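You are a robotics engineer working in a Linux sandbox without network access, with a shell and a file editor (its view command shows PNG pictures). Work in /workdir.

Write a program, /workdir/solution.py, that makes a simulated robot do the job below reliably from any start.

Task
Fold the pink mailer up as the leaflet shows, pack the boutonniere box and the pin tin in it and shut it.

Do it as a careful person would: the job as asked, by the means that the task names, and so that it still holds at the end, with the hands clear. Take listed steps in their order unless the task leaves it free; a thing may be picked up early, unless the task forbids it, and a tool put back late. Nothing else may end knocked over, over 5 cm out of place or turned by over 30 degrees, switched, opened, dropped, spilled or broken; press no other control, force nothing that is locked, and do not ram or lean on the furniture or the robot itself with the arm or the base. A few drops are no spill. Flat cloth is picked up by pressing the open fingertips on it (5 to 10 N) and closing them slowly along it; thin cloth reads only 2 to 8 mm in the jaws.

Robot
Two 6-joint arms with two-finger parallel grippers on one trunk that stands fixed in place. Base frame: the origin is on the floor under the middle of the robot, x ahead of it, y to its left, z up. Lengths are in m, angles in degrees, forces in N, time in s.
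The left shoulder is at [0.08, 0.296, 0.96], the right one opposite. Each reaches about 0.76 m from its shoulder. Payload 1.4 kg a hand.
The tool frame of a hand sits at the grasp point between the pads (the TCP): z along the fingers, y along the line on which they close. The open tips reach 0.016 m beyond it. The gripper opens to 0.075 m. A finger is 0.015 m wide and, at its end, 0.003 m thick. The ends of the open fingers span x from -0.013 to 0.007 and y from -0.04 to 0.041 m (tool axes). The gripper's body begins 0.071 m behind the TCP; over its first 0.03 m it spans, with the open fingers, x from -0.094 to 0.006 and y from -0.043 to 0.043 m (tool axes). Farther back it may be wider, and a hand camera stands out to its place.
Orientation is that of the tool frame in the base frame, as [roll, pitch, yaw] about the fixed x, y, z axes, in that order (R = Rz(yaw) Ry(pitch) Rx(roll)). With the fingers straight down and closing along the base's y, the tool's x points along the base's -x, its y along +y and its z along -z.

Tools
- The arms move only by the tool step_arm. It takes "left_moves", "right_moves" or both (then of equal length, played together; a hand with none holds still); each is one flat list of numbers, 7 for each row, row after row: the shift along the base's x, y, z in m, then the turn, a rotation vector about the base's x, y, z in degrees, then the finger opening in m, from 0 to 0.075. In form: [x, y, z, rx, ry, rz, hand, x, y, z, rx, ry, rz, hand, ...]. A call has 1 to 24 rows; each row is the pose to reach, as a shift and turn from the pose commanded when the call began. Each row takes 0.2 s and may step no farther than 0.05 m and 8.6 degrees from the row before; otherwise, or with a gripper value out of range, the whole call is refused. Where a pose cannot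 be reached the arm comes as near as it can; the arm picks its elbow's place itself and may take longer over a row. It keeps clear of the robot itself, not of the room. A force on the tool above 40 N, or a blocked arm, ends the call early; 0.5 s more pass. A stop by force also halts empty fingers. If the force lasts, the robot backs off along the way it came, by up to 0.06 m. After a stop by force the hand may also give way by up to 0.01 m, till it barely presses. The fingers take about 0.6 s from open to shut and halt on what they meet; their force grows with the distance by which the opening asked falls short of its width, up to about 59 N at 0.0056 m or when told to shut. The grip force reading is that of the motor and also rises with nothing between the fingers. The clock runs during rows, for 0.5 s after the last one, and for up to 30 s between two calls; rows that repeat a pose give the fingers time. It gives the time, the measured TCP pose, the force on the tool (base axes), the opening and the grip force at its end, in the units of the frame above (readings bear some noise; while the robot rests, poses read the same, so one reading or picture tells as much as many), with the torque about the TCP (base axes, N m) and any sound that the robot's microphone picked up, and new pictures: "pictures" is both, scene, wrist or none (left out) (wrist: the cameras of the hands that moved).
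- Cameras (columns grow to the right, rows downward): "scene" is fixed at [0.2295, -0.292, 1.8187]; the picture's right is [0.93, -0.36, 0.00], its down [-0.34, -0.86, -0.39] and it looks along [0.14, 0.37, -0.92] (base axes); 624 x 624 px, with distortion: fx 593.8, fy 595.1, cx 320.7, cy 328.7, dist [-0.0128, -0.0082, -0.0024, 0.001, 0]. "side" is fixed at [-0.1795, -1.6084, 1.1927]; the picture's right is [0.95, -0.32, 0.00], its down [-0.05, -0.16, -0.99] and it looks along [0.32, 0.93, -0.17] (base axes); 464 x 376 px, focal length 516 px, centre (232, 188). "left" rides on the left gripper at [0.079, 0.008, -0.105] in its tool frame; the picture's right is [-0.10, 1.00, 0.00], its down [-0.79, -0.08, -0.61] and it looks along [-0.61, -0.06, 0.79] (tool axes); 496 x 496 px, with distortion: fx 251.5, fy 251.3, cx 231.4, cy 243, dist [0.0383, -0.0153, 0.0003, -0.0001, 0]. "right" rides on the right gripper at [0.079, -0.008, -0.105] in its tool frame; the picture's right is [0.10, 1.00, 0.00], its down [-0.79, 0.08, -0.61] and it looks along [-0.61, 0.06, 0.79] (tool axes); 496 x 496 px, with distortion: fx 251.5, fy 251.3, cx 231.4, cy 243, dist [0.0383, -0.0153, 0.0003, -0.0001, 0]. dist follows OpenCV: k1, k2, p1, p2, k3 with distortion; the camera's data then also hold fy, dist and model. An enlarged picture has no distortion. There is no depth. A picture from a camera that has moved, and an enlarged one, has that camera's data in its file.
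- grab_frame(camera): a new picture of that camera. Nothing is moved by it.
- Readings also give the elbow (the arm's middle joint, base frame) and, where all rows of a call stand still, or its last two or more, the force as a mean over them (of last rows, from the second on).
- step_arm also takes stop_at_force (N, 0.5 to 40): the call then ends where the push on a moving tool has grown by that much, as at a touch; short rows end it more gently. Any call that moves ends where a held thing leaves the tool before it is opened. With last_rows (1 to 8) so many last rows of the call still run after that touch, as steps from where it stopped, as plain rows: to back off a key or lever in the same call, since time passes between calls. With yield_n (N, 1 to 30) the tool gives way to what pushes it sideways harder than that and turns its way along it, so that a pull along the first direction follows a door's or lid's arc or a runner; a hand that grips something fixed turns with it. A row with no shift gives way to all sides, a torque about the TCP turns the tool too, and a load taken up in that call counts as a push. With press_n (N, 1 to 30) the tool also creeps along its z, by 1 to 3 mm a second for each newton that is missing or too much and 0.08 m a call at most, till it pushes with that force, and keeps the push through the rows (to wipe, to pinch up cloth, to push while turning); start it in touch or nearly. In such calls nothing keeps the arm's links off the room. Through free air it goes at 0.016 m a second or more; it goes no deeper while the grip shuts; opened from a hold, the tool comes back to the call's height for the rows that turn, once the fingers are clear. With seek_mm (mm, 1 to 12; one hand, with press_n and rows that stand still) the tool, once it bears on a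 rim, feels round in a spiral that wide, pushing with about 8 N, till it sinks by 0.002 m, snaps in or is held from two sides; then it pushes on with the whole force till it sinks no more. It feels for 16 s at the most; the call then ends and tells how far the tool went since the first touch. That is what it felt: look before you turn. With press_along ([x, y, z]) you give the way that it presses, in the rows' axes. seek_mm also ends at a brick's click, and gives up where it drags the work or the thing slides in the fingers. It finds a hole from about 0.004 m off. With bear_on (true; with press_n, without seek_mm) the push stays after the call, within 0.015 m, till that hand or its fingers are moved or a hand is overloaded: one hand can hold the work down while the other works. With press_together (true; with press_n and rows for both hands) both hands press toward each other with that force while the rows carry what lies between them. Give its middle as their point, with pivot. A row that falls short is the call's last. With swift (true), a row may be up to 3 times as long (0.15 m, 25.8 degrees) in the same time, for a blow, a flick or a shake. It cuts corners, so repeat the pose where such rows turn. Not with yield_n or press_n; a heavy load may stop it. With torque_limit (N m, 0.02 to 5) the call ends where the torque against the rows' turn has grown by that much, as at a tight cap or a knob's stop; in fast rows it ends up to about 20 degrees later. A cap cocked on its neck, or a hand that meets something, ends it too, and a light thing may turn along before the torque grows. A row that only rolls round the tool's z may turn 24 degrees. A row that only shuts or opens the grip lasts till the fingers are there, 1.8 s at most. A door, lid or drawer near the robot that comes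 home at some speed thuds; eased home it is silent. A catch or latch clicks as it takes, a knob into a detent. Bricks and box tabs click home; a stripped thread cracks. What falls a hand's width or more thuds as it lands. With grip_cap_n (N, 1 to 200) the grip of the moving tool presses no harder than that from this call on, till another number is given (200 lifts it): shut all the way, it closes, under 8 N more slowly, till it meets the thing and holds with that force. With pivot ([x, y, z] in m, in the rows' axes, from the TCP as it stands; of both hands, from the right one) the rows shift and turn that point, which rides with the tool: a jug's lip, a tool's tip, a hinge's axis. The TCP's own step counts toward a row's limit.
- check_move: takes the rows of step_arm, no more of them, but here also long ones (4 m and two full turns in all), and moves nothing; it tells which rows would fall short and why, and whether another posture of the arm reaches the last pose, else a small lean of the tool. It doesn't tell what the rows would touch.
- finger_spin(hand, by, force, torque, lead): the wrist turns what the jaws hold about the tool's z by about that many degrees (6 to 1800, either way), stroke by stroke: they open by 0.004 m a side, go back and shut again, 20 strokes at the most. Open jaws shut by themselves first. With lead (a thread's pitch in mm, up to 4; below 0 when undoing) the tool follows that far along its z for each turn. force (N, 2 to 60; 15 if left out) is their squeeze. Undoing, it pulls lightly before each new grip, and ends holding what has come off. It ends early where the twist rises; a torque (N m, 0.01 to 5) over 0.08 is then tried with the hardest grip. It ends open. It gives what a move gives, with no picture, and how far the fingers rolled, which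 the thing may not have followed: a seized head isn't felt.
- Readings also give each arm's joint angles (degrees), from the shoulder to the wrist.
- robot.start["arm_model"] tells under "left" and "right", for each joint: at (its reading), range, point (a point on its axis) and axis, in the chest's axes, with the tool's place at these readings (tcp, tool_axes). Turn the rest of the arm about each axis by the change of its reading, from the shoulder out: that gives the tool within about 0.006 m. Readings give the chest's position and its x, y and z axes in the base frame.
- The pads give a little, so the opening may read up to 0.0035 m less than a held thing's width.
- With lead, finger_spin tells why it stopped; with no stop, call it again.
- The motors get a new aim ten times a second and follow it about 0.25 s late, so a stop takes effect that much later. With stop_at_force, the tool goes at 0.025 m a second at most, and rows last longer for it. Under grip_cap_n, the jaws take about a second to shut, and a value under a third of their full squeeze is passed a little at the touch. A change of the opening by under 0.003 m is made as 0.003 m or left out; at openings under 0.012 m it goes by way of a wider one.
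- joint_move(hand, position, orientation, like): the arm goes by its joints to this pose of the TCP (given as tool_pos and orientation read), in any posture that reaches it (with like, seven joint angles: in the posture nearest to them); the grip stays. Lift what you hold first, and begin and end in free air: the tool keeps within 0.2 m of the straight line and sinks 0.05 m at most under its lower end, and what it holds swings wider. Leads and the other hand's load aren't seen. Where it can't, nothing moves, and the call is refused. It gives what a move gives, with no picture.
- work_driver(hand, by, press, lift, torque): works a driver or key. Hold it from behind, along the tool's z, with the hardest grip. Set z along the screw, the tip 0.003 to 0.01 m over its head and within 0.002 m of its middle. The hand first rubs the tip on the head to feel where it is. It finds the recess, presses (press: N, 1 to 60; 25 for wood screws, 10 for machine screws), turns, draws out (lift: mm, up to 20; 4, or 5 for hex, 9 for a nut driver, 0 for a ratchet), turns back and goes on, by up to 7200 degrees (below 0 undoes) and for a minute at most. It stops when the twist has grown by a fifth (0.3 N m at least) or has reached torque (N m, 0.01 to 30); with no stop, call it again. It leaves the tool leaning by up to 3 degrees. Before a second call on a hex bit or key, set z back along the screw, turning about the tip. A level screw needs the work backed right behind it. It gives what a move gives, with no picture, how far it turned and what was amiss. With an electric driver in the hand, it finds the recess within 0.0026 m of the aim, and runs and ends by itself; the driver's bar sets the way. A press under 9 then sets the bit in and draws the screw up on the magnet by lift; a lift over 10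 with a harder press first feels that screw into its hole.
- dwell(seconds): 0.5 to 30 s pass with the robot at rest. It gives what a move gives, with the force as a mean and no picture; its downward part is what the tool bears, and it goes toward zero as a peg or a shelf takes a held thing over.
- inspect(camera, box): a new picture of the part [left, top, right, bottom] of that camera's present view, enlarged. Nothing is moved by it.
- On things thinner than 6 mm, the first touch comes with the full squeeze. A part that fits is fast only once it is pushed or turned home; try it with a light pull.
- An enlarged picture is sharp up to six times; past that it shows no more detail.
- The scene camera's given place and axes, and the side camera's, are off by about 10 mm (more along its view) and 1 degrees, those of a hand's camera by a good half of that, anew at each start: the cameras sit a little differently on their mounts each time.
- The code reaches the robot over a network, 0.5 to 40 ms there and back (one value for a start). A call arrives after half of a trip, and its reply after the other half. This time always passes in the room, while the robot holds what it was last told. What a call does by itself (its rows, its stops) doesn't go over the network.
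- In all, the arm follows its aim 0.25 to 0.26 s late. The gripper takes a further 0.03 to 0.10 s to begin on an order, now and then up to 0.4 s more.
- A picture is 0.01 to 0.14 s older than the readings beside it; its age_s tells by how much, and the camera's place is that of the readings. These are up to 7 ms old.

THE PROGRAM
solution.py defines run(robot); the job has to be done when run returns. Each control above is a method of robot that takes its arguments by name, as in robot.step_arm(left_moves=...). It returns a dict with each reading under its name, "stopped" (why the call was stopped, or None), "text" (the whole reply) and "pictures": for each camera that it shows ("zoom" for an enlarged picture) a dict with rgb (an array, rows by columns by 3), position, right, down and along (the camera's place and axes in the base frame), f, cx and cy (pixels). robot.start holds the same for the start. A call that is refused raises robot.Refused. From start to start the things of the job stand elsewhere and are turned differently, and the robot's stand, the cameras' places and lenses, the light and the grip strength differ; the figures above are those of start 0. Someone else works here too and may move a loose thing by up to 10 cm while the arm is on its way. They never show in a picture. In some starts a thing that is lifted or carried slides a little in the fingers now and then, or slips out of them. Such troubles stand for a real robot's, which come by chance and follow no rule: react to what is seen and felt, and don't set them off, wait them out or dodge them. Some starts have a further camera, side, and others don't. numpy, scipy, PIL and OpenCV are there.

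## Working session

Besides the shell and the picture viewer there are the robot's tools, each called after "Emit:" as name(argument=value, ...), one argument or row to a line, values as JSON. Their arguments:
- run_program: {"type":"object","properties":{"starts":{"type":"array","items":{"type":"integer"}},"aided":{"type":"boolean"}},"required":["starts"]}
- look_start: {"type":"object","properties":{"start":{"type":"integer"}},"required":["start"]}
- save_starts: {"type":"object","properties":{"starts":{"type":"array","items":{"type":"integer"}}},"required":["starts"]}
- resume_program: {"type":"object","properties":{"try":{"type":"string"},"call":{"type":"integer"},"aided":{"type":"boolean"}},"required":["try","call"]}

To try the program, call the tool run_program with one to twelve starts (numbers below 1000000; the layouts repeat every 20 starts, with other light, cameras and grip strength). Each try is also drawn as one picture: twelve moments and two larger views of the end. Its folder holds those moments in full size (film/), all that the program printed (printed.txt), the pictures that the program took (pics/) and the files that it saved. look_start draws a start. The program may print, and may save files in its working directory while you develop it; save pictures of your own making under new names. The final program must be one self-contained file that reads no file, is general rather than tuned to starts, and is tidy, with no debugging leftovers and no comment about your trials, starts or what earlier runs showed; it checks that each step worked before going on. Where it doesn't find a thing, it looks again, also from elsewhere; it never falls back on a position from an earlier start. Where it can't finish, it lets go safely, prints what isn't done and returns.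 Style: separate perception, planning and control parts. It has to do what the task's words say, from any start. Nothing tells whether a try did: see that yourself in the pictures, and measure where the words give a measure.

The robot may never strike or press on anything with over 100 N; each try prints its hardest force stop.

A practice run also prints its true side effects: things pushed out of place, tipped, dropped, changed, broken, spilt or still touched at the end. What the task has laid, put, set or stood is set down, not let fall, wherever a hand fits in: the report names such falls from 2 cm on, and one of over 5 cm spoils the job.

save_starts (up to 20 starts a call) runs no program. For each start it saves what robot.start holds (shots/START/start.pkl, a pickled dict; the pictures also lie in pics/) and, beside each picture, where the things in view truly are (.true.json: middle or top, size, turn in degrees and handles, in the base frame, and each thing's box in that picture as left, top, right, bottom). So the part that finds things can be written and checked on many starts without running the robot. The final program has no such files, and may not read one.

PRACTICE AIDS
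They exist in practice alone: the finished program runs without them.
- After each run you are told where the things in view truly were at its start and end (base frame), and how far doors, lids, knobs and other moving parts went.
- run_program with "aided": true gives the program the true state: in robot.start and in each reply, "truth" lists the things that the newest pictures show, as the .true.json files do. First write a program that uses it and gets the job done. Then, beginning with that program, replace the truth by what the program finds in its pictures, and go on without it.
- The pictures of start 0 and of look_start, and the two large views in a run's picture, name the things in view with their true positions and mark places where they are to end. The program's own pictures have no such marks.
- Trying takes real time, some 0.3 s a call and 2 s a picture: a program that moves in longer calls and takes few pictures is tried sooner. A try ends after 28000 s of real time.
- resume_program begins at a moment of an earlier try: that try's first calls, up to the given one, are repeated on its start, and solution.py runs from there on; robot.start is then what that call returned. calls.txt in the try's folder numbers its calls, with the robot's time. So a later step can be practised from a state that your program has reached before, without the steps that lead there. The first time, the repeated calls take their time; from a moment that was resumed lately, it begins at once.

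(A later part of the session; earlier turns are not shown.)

Emit:
resume_program(
  try="019_start14",
  call=65,
  aided=true,
)

```text
start 14: the program ran to its end; ended at 468 s after 46 calls; force stops 0; side effects: mailer is still touched; picture: runs/024_start14/film.png
truly, at the start (base frame, m): pink mailer middle [0.443, 0.188, 0.731], turned -91.0 degrees; boutonniere box middle [0.59, -0.098, 0.742], turned 175.0 degrees; pink mailer inside top [0.447, 0.188, 0.733], turned -91.0 degrees; pin tin middle [0.621, 0.407, 0.739], turned -133.0 degrees; pink mailer left front ear middle [0.357, 0.299, 0.731], turned to -0.0 degrees (shut 90.0, open 0.0); pink mailer front wall middle [0.355, 0.189, 0.731], turned to 0.0 degrees (shut 90.0, open 0.0); short cream rose middle [0.346, 0.533, 0.808], turned -90.0 degrees; pink mailer left outer wall middle [0.444, 0.309, 0.731], turned to -0.0 degrees (shut 90.0, open 0.0); pink mailer left wall top middle [0.445, 0.345, 0.731], turned to 0.0 degrees (shut 90.0, open 0.0); pink mailer left inner wall middle [0.445, 0.38, 0.731], turned to 0.0 degrees (shut 90.0, open 0.0); short cream rose middle [0.436, 0.533, 0.808], turned -90.0 degrees; pink mailer right front ear middle [0.355, 0.079, 0.731], turned to -0.0 degrees (shut 90.0, open 0.0); pink mailer left back ear middle [0.532, 0.297, 0.731], turned to 0.0 degrees (shut 90.0, open 0.0); short red rose middle [0.346, 0.609, 0.808], turned -90.0 degrees; pink mailer back wall middle [0.532, 0.187, 0.731], turned to -0.0 degrees (shut 90.0, open 0.0); rose rack middle [0.39, 0.572, 0.755], turned -90.0 degrees
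truly, at the end (base frame, m): pink mailer middle [0.445, 0.19, 0.731], turned -91.0 degrees; boutonniere box middle [0.59, -0.098, 0.742], turned 175.0 degrees; pink mailer inside top [0.449, 0.19, 0.733], turned -91.0 degrees; pin tin middle [0.621, 0.407, 0.739], turned -133.0 degrees; pink mailer left outer wall middle [0.446, 0.311, 0.732], turned to 0.0 degrees (shut 90.0, open 0.0); pink mailer right wall top middle [0.444, 0.092, 0.799], turned to 1.5 degrees (shut 90.0, open 0.0); pink mailer right inner wall middle [0.444, 0.094, 0.835], turned to 10.4 degrees (shut 90.0, open 0.0); pink mailer right outer wall middle [0.444, 0.097, 0.764], turned to 81.8 degrees (shut 90.0, open 0.0); pink mailer left wall top middle [0.447, 0.347, 0.732], turned to -0.3 degrees (shut 90.0, open 0.0); pink mailer left front ear middle [0.359, 0.301, 0.735], turned to -0.0 degrees (shut 90.0, open 0.0); pink mailer left back ear middle [0.534, 0.299, 0.732], turned to 0.1 degrees (shut 90.0, open 0.0); pink mailer front wall middle [0.356, 0.191, 0.735], turned to 6.2 degrees (shut 90.0, open 0.0); pink mailer back wall middle [0.534, 0.189, 0.731], turned to 0.0 degrees (shut 90.0, open 0.0); pink mailer right front ear middle [0.356, 0.081, 0.735], turned to -0.0 degrees (shut 90.0, open 0.0); pink mailer left inner wall middle [0.447, 0.382, 0.736], turned to 8.7 degrees (shut 90.0, open 0.0); pink mailer right back ear middle [0.531, 0.079, 0.732], turned to 0.0 degrees (shut 90.0, open 0.0)
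truly, parts that move: pink mailer left front ear turns from 90 (shut) to 0 (open) degrees: -0 at the start, -0 to -0 on the way, -0 at the end; pink mailer front wall turns from 90 (shut) to 0 (open) degrees: 0 at the start, 0 to 6.2 on the way, 6.2 at the end; pink mailer left outer wall turns from 90 (shut) to 0 (open) degrees: -0 at the start, -0 to 0.1 on the way, 0 at the end; pink mailer left wall top turns from 90 (shut) to 0 (open) degrees: 0 at the start, -0.4 to 0 on the way, -0.3 at the end; pink mailer left inner wall turns from 90 (shut) to 0 (open) degrees: 0 at the start, 0 to 8.7 on the way, 8.7 at the end; pink mailer right front ear turns from 90 (shut) to 0 (open) degrees: -0 at the start, -0 to -0 on the way, -0 at the end; pink mailer left back ear turns from 90 (shut) to 0 (open) degrees: 0 at the start, 0 to 0.1 on the way, 0.1 at the end; pink mailer back wall turns from 90 (shut) to 0 (open) degrees: -0 at the start, -0 to -0 on the way, 0 at the end
NOTE left hand out of reach, approached as far as the arm can: row 3 (row 3: joint 3 at its end (1 is at the shoulder); short by 0.029 m and 5.0 degrees)
hold [-0. 66.  4.] [-1.  0. 17.] 0.0 45.3 rI=7 lW=14 F=6 lI=9 | [445. 190.] -0.7
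117.0 0 57.8 8
117.5 0 61.7 7
118.1 5 67.8 16
118.2 10 68.6 23
118.0 30 68.6 53
117.9 60 68.6 95
118.2 120 68.9 185
137.7 0 74.6 8
137.8 30 81.8 53
dwell rI=10 lW=14 rO=82 F=6 lI=9 | [445. 190.] -0.7
```

```bash
cd /workdir; ls; wc -l *.py
```

```text
__pycache__
angles.pkl
cal14.pkl
cal3.pkl
calfit.py
calfit2.py
exp.py
fit14.pkl
fit3.pkl
geo.py
gr.py
h2.py
last.sh
lib.py
model.py
mont.py
pics
rect.py
runs
shots
solution.py
start0
t.py
tips.py
top.py
v
vis0.py
   30 calfit.py
   27 calfit2.py
   60 exp.py
   22 geo.py
   20 gr.py
   75 h2.py
   97 lib.py
   29 model.py
   10 mont.py
   18 rect.py
   20 solution.py
   12 t.py
   34 tips.py
   17 top.py
   84 vis0.py
  555 total
```

```bash
cd /workdir; cat lib.py; cat exp.py; cat model.py
```

```text
import numpy as np, pickle, time, re
np.set_printoptions(suppress=True,linewidth=160)
from scipy.spatial.transform import Rotation as Rot
def rv(v): return Rot.from_rotvec(np.radians(v)).as_matrix()
def Rx(a): return rv([a,0,0])
def Ry(a): return rv([0,a,0])
def Rz(a): return rv([0,0,a])
def rpy(o): return Rot.from_euler('xyz',o,degrees=True).as_matrix()
def torpy(R): return Rot.from_matrix(R).as_euler('xyz',degrees=True)
def logR(R): return np.degrees(Rot.from_matrix(R).as_rotvec())
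DOWN=np.diag([-1.,1,-1])
J=[0,1,3,4,5,6]
class Kin:
    def __init__(s,start,side):
        m=start['arm_model'][side]
        s.q0=np.array(m['at'])[J]; s.lim=np.array(m['range'])[J]
        s.P=np.array(m['point'])[J]+[0,0,0.96]; s.A=np.array(m['axis'])[J]; s.A/=np.linalg.norm(s.A,axis=1)[:,None]
        s.p0=np.array(m['tcp'])+[0,0,0.96]; s.R0=Rot.from_matrix(np.array(m['tool_axes']).T).as_matrix()
    def fk(s,q,full=False):
        R=np.eye(3); t=np.zeros(3); Ps=[];As=[];Ts=[]
        for i in range(6):
            Ps.append(R@s.P[i]+t); As.append(R@s.A[i])
            Ri=rv(s.A[i]*(q[i]-s.q0[i]))
            t=t+R@(s.P[i]-Ri@s.P[i]); R=R@Ri; Ts.append((R,t))
        if full: return R@s.p0+t,R@s.R0,np.array(Ps),np.array(As),Ts
        return R@s.p0+t,R@s.R0
    def ik(s,p,R,q=None):
        q=np.array(s.q0 if q is None else q,float)
        for it in range(60):
            pp,RR,Ps,As,_=s.fk(q,True)
            e=np.r_[p-pp,0.2*np.radians(logR(R@RR.T))]
            if np.linalg.norm(e)<1e-4: break
            Jm=np.vstack([np.cross(As,pp-Ps).T,0.2*As.T])
            dq=np.degrees(np.linalg.solve(Jm.T@Jm+1e-5*np.eye(6),Jm.T@e))
            dq*=min(1,20/np.abs(dq).max())
            q=np.clip(q+dq,s.lim[:,0],s.lim[:,1])
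        return q,np.linalg.norm(e)
class Bot:
    def __init__(s,robot,cmd=None):
        s.r=robot; s.last=robot.start; s.log=[]
        s.cmd=cmd or {h:[np.array(s.last[h+'_tool_pos']),rpy(s.last[h+'_orientation']),min(0.075,s.last[h+'_width'])] for h in ('left','right')}
    def pose(s,h): return np.array(s.last[h+'_tool_pos']),rpy(s.last[h+'_orientation'])
    def dense(s,h,way,step,ang):
        p,R,w=s.cmd[h]; out=[]
        for (p1,R1,w1) in way:
            p1=p if p1 is None else np.array(p1,float); R1=R if R1 is None else R1; w1=w if w1 is None else w1
            d=logR(R1@R.T); n=max(1,int(np.ceil(max(np.linalg.norm(p1-p)/step,np.linalg.norm(d)/ang))))
            for k in range(1,n+1): out.append((p+(p1-p)*k/n,rv(d*k/n)@R,w+(w1-w)*k/n))
            p,R,w=p1,R1,w1
        return out
    def go(s,left=None,right=None,step=0.04,ang=8,pictures=None,**kw):
        D={h:s.dense(h,w,step,ang) for h,w in (('left',left),('right',right)) if w}
        n=max(len(d) for d in D.values())
        for h in D: D[h]+= [D[h][-1]]*(n-len(D[h]))
        for i in range(0,n,24):
            a={}
            for h in D:
                p,R,w=s.cmd[h]
                a[h+'_moves']=[float(x) for (p1,R1,w1) in D[h][i:i+24] for x in (*(p1-p),*logR(R1@R.T),min(0.075,max(0,w1)))]
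            if pictures and i+24>=n: a['pictures']=pictures
            r=s.r.step_arm(**a,**kw); s.last=r
            for h in D: s.cmd[h]=list(D[h][i:i+24][-1])
            odd=[l for l in r['text'].split('\n') if not re.match(r'(t:|left_|right_|chest|stops so far|left joints allow|right joints allow)',l)]
            if odd: print('NOTE',' / '.join(odd)[:160])
            if r['stopped'] or any('row ' in l for l in odd):
                for h in D: s.cmd[h][0],s.cmd[h][1]=s.pose(h)
                break
        return r
    def show(s,h,tag=''):
        p,R=s.pose(h); c=s.cmd[h]
        print(tag,h,'t',s.last['t'],'p',np.round(p,4),'err',np.round((p-c[0])*1000,1),'rot',np.round(logR(R@c[1].T),1),'F',s.last[h+'_wrist_force'],'w',s.last[h+'_width'],'g',s.last[h+'_grip_force'])
def truth(r): return {t['name'].replace('pink mailer ',''):t for t in r.get('truth',[])}
import cv2
def camR(c): return np.array([c['right'],c['down'],c['along']],float)
def project(c,P):
    d=(np.atleast_2d(P)-np.array(c['position']))@camR(c).T
    x=d[:,0]/d[:,2]; y=d[:,1]/d[:,2]
    if 'dist' in c:
        k1,k2,p1,p2,k3=c['dist']; r=x*x+y*y; g=1+k1*r+k2*r*r+k3*r**3
        x,y=x*g+2*p1*x*y+p2*(r+2*x*x),y*g+p1*(r+2*y*y)+2*p2*x*y
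    return np.c_[c['cx']+c['f']*x,c['cy']+c.get('fy',c['f'])*y]
def zoom_at(robot,cam,c,P,half):
    u,v=project(c,P)[0]; H,W=c['rgb'].shape[:2]; hv=half*H/W
    u=np.clip(u,half,W-half); v=np.clip(v,hv,H-hv)
    return robot.inspect(camera=cam,box=[int(u-half),int(v-hv),int(u+half),int(v+hv)])
def Mframe(T):
    m=T['pink mailer']; return np.array(m['centre'][:2]+[0.73]),Rz(m['yaw']+90)
import os,re
def startno(): return int(re.search(r'start(\d+)',os.getcwd()).group(1))
SH={'outer wall':'O','inner wall':'I','wall top':'T','front ear':'FE','back ear':'BE','lid wing':'W','front wall':'F','back wall':'B','tuck flap':'K','left ':'l','right ':'r'}
def short(k):
    for a,b in SH.items(): k=k.replace(a,b)
    return k
def state(r):
    T=truth(r); m=T.get('pink mailer',{})
    return ' '.join(f"{short(k)}={v['now']:.0f}" for k,v in sorted(T.items()) if 'now' in v and abs(v['now'])>0.4)+f" | {m.get('centre')} {m.get('yaw')} {m.get('tilt')}"
def tcp(tip,R): return tip-R@[0,0,0.016]
from vis0 import *
from tips import tip_offset
def skew(t): return np.array([[0,-t[2],t[1]],[t[2],0,-t[0]],[-t[1],t[0],0]])
def feats(K,q,pc=None):
    p,R,Ps,As,Ts=K.fk(q,True); pc=p if pc is None else pc
    Js=np.vstack([np.cross(As,pc-Ps).T,As.T])
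    com=[(Ps[1]+Ps[2])/2,(Ps[2]+Ps[3])/2,(Ps[3]+Ps[4])/2,Ps[5],p+R@[-0.04,0,-0.1]]; ms=[1.2,1.0,0.4,0.4,0.6]
    G=np.array([sum(ms[k]*np.cross(com[k]-Ps[j],[0,0,-9.8])@As[j] for k in range(max(j-1,0),5)) for j in range(6)])
    M=np.zeros((6,6)); M[:3,:3]=R; M[3:,3:]=R
    B=np.eye(6); B[:3,3:]=-skew(pc-Ps[0])
    return np.hstack([M,Js,Js*G*0.3,B*([.1]*3+[.3]*3)])
def makecal(sn):
    res=pickle.load(open(f'fit{sn}.pkl','rb')); st,out=pickle.load(open(f'runs/011_start{sn}/cal.pkl','rb')); cal={}
    for h in ('left','right'):
        K=Kin(st,h); A=[];b=[]
        for hh,r,c,c2,n,m,C in res:
            if hh!=h: continue
            q=np.array(r[h+'_joint angles'])[J]; pc=np.array(c['position']); e=np.r_[c2['position']-pc,np.radians(logR(camR(c2).T@camR(c)))]
            W=np.linalg.cholesky(np.linalg.inv(C+np.diag([1e-3]*3+[3e-3]*3)**2)).T; A.append(W@feats(K,q,pc)); b.append(W@e)
        A=np.array(A);b=np.array(b); w=np.ones(len(A)); sg=np.r_[[.005]*3,[.01]*3,[0.03]*18]
        for it in range(4):
            x=np.linalg.lstsq(np.vstack([(A*w[:,None,None]).reshape(-1,24),np.diag(1/sg)]),np.r_[(b*w[:,None]).ravel(),np.zeros(24)],rcond=None)[0]
            w=1/np.sqrt(1+((b-A@x)**2).sum(1)/6)
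        O=[tip_offset(r['pictures'][h],np.array(r[h+'_tool_pos']),rpy(r[h+'_orientation']),r[h+'_width']) for hh,r in out if hh==h]
        cal[h]=(x,np.median([o for o in O if o is not None],0))
    pickle.dump(cal,open(f'cal{sn}.pkl','wb'))
class X(Bot):
    """true-frame control in mailer coordinates (mm), tip = fingertip centre"""
    def __init__(s,robot):
        super().__init__(robot); sn=startno(); s.st0=pickle.load(open(f'/workdir/shots/{sn}/start.pkl','rb'))
        s.cal=pickle.load(open(f'/workdir/cal{sn}.pkl','rb')); s.K={h:Kin(s.st0,h) for h in s.cal}
        cwd=os.getcwd(); os.chdir('/workdir'); s.c,s.RM=exactM(sn); os.chdir(cwd); s.c0,s.RM0=s.c.copy(),s.RM.copy(); s.T0=truth({'truth':__import__('json').load(open(f'/workdir/shots/{sn}/pics/000_scene.true.json'))['things']})['pink mailer']
        s.T={}; s.track()
    def track(s):
        m=truth(s.last).get('pink mailer')
        if m: s.c=s.c0+np.r_[np.array(m['centre'][:2])-s.T0['centre'][:2],0]; s.RM=Rz(m['yaw']-s.T0['yaw'])@s.RM0
    def W(s,x,y,z): return s.c+s.RM@np.array([x,y,z])/1000
    def true(s,h,p,R,q):
        x,t=s.cal[h]; m=np.array([0.079,0.008 if h=='left' else -0.008,-0.105]); pc=p+R@m
        e=feats(s.K[h],q,pc)@x; R2=rv(np.degrees(e[3:]))@R
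        return pc+e[:3]-R2@(m+t),R2
    def q(s,h): return np.array(s.last[h+'_joint angles'])[J]
    def P(s,h,tip,RR,w,f=0):
        """f=-1/+1: the pad of the finger on that side of tool y; 0: centre"""
        R=s.RM@RR; p=s.W(*tip)-R@[0,f*w/2,0.016]; pc,Rc=p,R; q=s.q(h)
        for it in range(3):
            q,e=s.K[h].ik(pc,Rc,q); pt,Rt=s.true(h,pc,Rc,q); pc=pc+p-pt; Rc=R@Rt.T@Rc
        if e>2e-3: print('IK',h,np.round(tip),round(e,3),q.round())
        return (pc,Rc,w)
    def tip(s,h,f=0):
        p,R=s.true(h,*s.pose(h),s.q(h)); return s.RM.T@(p+R@[0,f*s.last[h+'_width']/2,0.016]-s.c)*1000
    def F(s,h): return s.RM.T@np.array(s.last[h+'_wrist_force'])
    def st(s,tag,h=None,f=0):
        print(tag,*([s.tip(h,f).round(1),s.F(h).round()] if h else []),state(s.last).split('|')[0])
    def side(s,m,half): return zoom_at(s.r,'side',s.st0['pictures']['side'],s.W(*m),half)
    def scene(s,m,half):
        r=zoom_at(s.r,'scene',s.st0['pictures']['scene'],s.W(*m),half)
        return r
if __name__=='__main__':
    makecal(3); makecal(14)
from lib import *
T2=1.5
def mir(poly): return poly+[(x,-y) for x,y in poly[::-1]]
# name: (parent, hinge point (x,y), outward direction, polygon)
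PAN={'base':(None,(0,0),(1,0),[(56.4,88.3),(-56.4,88.3),(-56.4,-88.3),(56.4,-88.3)]),
 'F':('base',(-56.4,0),(-1,0),mir([(-56.4,85),(-121,85)])),
 'B':('base',(56.4,0),(1,0),mir([(56.4,85),(121.9,85)])),
 'L':('B',(121.9,0),(1,0),mir([(121.9,77.3),(231.8,77.3)])),
 'K':('L',(231.8,0),(1,0),mir([(231.8,72.4),(270,72.4),(280,69.7),(287.3,62.4),(290,52.4)]))}
EAR=[(59.2,85),(119.2,85),(117.3,112),(103,137),(63.3,137),(59.2,133)]
for n,s in (('l',1),('r',-1)):
    f=lambda poly,a=1:[(a*x,s*y) for x,y in poly]
    PAN[n+'FE']=('F',(0,85*s),(0,s),f(EAR,-1)); PAN[n+'BE']=('B',(0,85*s),(0,s),f(EAR))
    PAN[n+'O']=('base',(0,88.3*s),(0,s),f([(57.7,88.3),(57.7,153.3),(-57.7,153.3),(-57.7,88.3)]))
    PAN[n+'T']=(n+'O',(0,153.3*s),(0,s),f([(53.6,153.3),(53.6,160.3),(-53.6,160.3),(-53.6,153.3)]))
    PAN[n+'I']=(n+'T',(0,160.3*s),(0,s),f([(53.6,160.3),(50.6,222.2),(-50.6,222.2),(-53.6,160.3)]))
    PAN[n+'W']=('L',(0,77.3*s),(0,s),f([(224.5,77.3),(204.5,132.8),(170.5,132.8),(146.5,115.8),(136.7,105.3),(129.6,94.7),(125.8,84.3),(124.5,77.3)]))
def frames(A):
    F={}
    for k,(par,h,d,_) in PAN.items():
        if par is None: F[k]=(np.eye(3),np.zeros(3)); continue
        h=np.array([*h,T2]); R=rv(np.cross([*d,0],[0,0,1])*A.get(k,0)); Rp,tp=F[par]
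        F[k]=(Rp@R,tp+Rp@(h-R@h))
    return F
def place(A,k,p):
    R,t=frames(A)[k]; return np.array(p,float)@R.T+t
def centre(k):
    P=np.array(PAN[k][3]); return np.r_[(P.min(0)+P.max(0))/2,T2]
def chain(k): return [] if k=='base' else chain(PAN[k][0])+[k]
```

```bash
cd /workdir; cat h2.py; cat solution.py; cat runs/019_start14/solution.py
```

```text
from exp import *
from model import *
L,R='left','right'
SG={L:1,R:-1}
def OB(h,back=0,out=0): return Rx(-out*SG[h])@Ry(-back)@DOWN          # camera toward robot, jaws along Y
def OS(h,out=0,back=0): return Ry(-back)@Rx(-out*SG[h])@Rz(-90*SG[h])@DOWN  # camera outboard, jaws along X
HOLD=[(None,None,None)]
class Y(X):
    def __init__(s,robot):
        s.A={}
        try: s.A=pickle.load(open('/workdir/angles.pkl','rb')) if robot.start['t']>0 else {}
        except Exception: pass
        super().__init__(robot)
    def track(s):
        T={short(k).replace('lid','L').replace('pink mailer','base'):v for k,v in truth(s.last).items()}
        for k,v in T.items():
            if 'now' in v and k in PAN: s.A[k]=v['now']
        ks=[k for k in T if k in PAN and all(c in T for c in chain(k))]
        if len(ks)<2: return
        ref=lambda k:{'lW':(176.5,101),'rW':(176.5,-101),'lI':(0,192),'rI':(0,-192)}.get(k,(np.sign(centre(k)[0])*87.7,np.sign(centre(k)[1])*110) if k[-1]=='E' else centre(k)[:2])
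        A=np.array([place(s.A,k,[*ref(k),1.5])[:2] for k in ks])/1000; B=np.array([T[k]['centre'][:2] for k in ks])
        a=A-A.mean(0); b=B-B.mean(0); th=np.arctan2((a[:,0]*b[:,1]-a[:,1]*b[:,0]).sum(),(a*b).sum()); s.RM=Rz(np.degrees(th))
        s.c=np.r_[B.mean(0)-s.RM[:2,:2]@A.mean(0),0.73]
    def look(s):
        r=s.r.grab_frame(camera='scene'); s.last={**s.last,'truth':r['truth']}; s.track()
    def st(s,tag,h=None,f=0):
        c,RM=s.c,s.RM; s.track()
        print(tag,*([s.tip(h,f).round(),s.F(h).round(),round(s.last[h+'_width']*1000,1),s.last[h+'_grip_force']] if h else []),' '.join(f'{k}={v:.0f}' for k,v in s.A.items() if abs(v)>1.6),'|',(s.c[:2]*1000).round(),round(np.degrees(np.arctan2(s.RM[1,0],s.RM[0,0])),1))
        s.c,s.RM=c,RM
    def P(s,h,tip,RR,w,f=0,F=None):
        pc,Rc,w=super().P(h,tip,RR,w,f)
        if F is None: return pc,Rc,w
        q,_=s.K[h].ik(pc,Rc,s.q(h)); p,R0,Ps,As,_=s.K[h].fk(q,True); pt=p+R0@[0,f*w/2,0.016]
        dq=np.degrees(np.cross(As,pt-Ps)@(s.RM@np.array(F,float))/[280,380,280,19,15,10]); p2,R2=s.K[h].fk(q+dq)
        return pc+p2-p,R2@R0.T@Rc,w
    def sync(s,h): s.cmd[h][0],s.cmd[h][1]=s.pose(h)
    def touch(s,h,tip,RR,w,f=0):
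        x,y,z=tip; s.sync(h); s.mv(h,[s.P(h,(x,y,z+4),RR,w,f)],step=0.008); f0=s.F(h)[2]
        for dz in np.arange(2,-10,-1.5):
            s.mv(h,[s.P(h,(x,y,z+dz),RR,w,f)])
            if s.F(h)[2]>f0+4.5: break
        return s.tip(h,f)[2]
    def hold(s,h,xy,RR,F=18,w=0):
        s.hover(h,(*xy,22),RR,w); z=s.touch(h,(*xy,3+6*abs(RR[2,0])),RR,w)
        s.mv(h,[s.P(h,(*xy,z-.5),RR,w,0,(0,0,-F*k)) for k in (.4,.7,1)]); s.st('hold',h); s.track(); s.held=(h,xy,RR,w)
    def unhold(s):
        h,xy,RR,w=s.held; s.track(); t=s.tip(h); s.mv(h,[s.P(h,t+[0,0,1],RR,w)],step=0.004); s.mv(h,[s.P(h,t+[0,0,20],RR,w),s.P(h,t+[0,0,130],RR,w)]); s.sync(h)
    def mv(s,h,way,**k): return s.go(**{h:way},**k)
    def hover(s,h,tip,RR,w,f=0,zs=140):
        p,R0,_=s.cmd[h]; t=s.P(h,tip,RR,w,f); top=max(0.73+zs/1000,0)
        way=[]
        if p[2]<top: way.append((np.r_[p[:2],top],R0,None))
        way.append((np.r_[t[0][:2],max(top,t[0][2])],t[1],w)); way.append(t); s.mv(h,way); s.sync(h); s.mv(h,[t])
    def press(s,h,tip,RR,w,f=0,F=13):
        x,y,z=tip; s.mv(h,[s.P(h,(x,y,z+6),RR,w,f)],step=0.01); f0=s.F(h)[2]
        for dz in (1,-1,-3,-5,-7,-9,-11,-13):
            s.mv(h,[s.P(h,(x,y,z+dz),RR,w,f)],step=0.003)
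            if s.F(h)[2]>F: break
        return z+dz
    def drag(s,h,goal,head):
        s.track(); RR=OS(h,10); s.hover(h,(0,0,25),RR,0.075); z=s.press(h,(0,0,3),RR,0.075,F=9)
        c0,R0=s.c.copy(),s.RM.copy(); d=logR(Rz(head)@R0.T); n=int(max(np.linalg.norm(np.r_[goal,.73]-c0)/0.015,abs(d[2])/4))+1; way=[]
        for k in range(1,n+1):
            s.c=c0+(np.r_[goal,.73]-c0)*k/n; s.RM=rv(d*k/n)@R0; way.append(s.P(h,(0,0,z),RR,0.075))
        s.mv(h,way+HOLD); s.mv(h,[s.P(h,(0,0,40),RR,0.075)],step=0.01); s.track(); s.st('drag')
    def prise(s,h,inner,u,R0,amax=30,cap=10,a0=-1.5,F=11):
        """inner: (x,y) of inner pad; u: outward unit dir"""
        u=np.array([*u,0.]); ax=np.cross(u,[0,0,1]); f=-np.sign(R0[:,1]@u); O=lambda a: rv(ax*a)@R0
        low=lambda a: 6*abs(O(a)[2,0])
        s.hover(h,(*inner,25),O(a0),.075,f); z=s.press(h,(*inner,3+low(0)),O(a0),.075,f,F)
        T=lambda a,w,wc: (*s.P(h,(*inner,z),O(a),w,f)[:2],wc)
        s.mv(h,[T(a0,.071,.055)]+HOLD*5,grip_cap_n=cap); w=s.last[h+'_width']; s.st('close',h,f)
        s.mv(h,[T(a,w-a*4e-5,.045) for a in np.arange(a0+3,amax+1,3.5)]); s.st('rot',h,f)
        s.mv(h,[T(amax,.07,.075)]+HOLD,grip_cap_n=200); s.mv(h,[s.P(h,(*inner,z+50),O(amax*.6),.075,f)],step=0.015); s.st('rel')
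    def save(s): pickle.dump(s.A,open('/workdir/angles.pkl','wb'))
import sys,os; sys.path.insert(0,'/workdir')
from h2 import *
import time
def run(robot):
    b=Y(robot); b.look()
    b.hold(L,(0,65),OB(L,15,12))
    RR=OB(R,15,50)
    T=lambda y,z,w=.04: b.P(R,(-10,-y,z),RR,w,-1)
    b.hover(R,(-10,-232,25),RR,.04,-1); b.mv(R,[T(232,3.5)],step=0.005); b.mv(R,[T(208,3.5)],step=0.004,pictures='wrist')
    arc=lambda A,r,w=.04: [T(88.3+r*np.cos(np.radians(a)),r*np.sin(np.radians(a)),w) for a in A]
    b.mv(R,arc([5,10,15,20,25,30,40,50,60],116),step=0.01)
    b.mv(R,arc([40,20],116)[:1]+arc([35],170)+arc([20],170,0),step=0.02)
    b.mv(R,arc([10],100,0),step=0.02)
    a0=10
    for a,t in ((120,0),(120,0),(120,5),(120,10),(120,30),(120,60),(120,120),(140,0),(140,30)):
        b.mv(R,arc(range(a0,a+1,5),100,0)+HOLD,step=0.02); b.track(); m=b.A['rO']; a0=45
        t0=time.time()
        for k in range(int(np.ceil(t/30))): b.last=robot.dwell(seconds=min(t,30))
        b.mv(R,arc(range(a,a0-1,-5),100,0),step=0.02); b.track(); print(m,t,b.A['rO'],round(time.time()-t0))
    b.last=robot.dwell(seconds=30); b.st('dwell')
import sys,os; sys.path.insert(0,'/workdir')
from h2 import *
def prise(s,key,h,inner,u,R0,cap,F,da,amax=36,a0=-2,chunk=2):
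    u=np.array([*u,0.]); ax=np.cross(u,[0,0,1]); f=-np.sign(R0[:,1]@u); O=lambda a: rv(ax*a)@R0
    s.hover(h,(*inner,25),O(a0),.075,f); s.last=s.mv(h,HOLD,pictures='wrist'); z=s.press(h,(*inner,3+6*abs(R0[2,0])),O(a0),.075,f,F)
    T=lambda a,w,wc: (*s.P(h,(*inner,z),O(a),w,f)[:2],wc)
    def show(a):
        s.track(); print(f"{a:.0f}:{s.A.get(key,-9):.0f} w{s.last[h+'_width']*1000:.1f} g{s.last[h+'_grip_force']:.0f} F{s.F(h)[2]:.0f}",end=' | ')
    print(key,s.tip(h,f).round(1),s.tip(h,-f).round(1))
    s.mv(h,[T(a0,.071,.060)]+HOLD*5,grip_cap_n=cap); w=s.last[h+'_width']; show(a0)
    A=np.arange(a0+da,amax+1,da)
    for i in range(0,len(A),chunk):
        s.mv(h,[T(a,w-a*4e-5,.055) for a in A[i:i+chunk]],ang=8.5); show(A[i:i+chunk][-1])
    s.mv(h,[T(A[-1],.07,.075)]+HOLD,grip_cap_n=200); s.mv(h,[s.P(h,(*inner,z+50),O(amax*.6),.075,f)],step=0.015); show(0); print()
def run(robot):
    b=Y(robot)
    prise(b,'F',L,(-49,30),(-1,0),OS(L,0),12,20,2,chunk=4)
    prise(b,'lI',L,(0,152),(0,1),OB(L,0),12,20,8,chunk=5)
    prise(b,'rI',R,(0,-152),(0,-1),OB(R,20),12,20,2,chunk=4)
    prise(b,'lW',L,(187,63),(0,1),OB(L,25),12,20,8,chunk=5)
```

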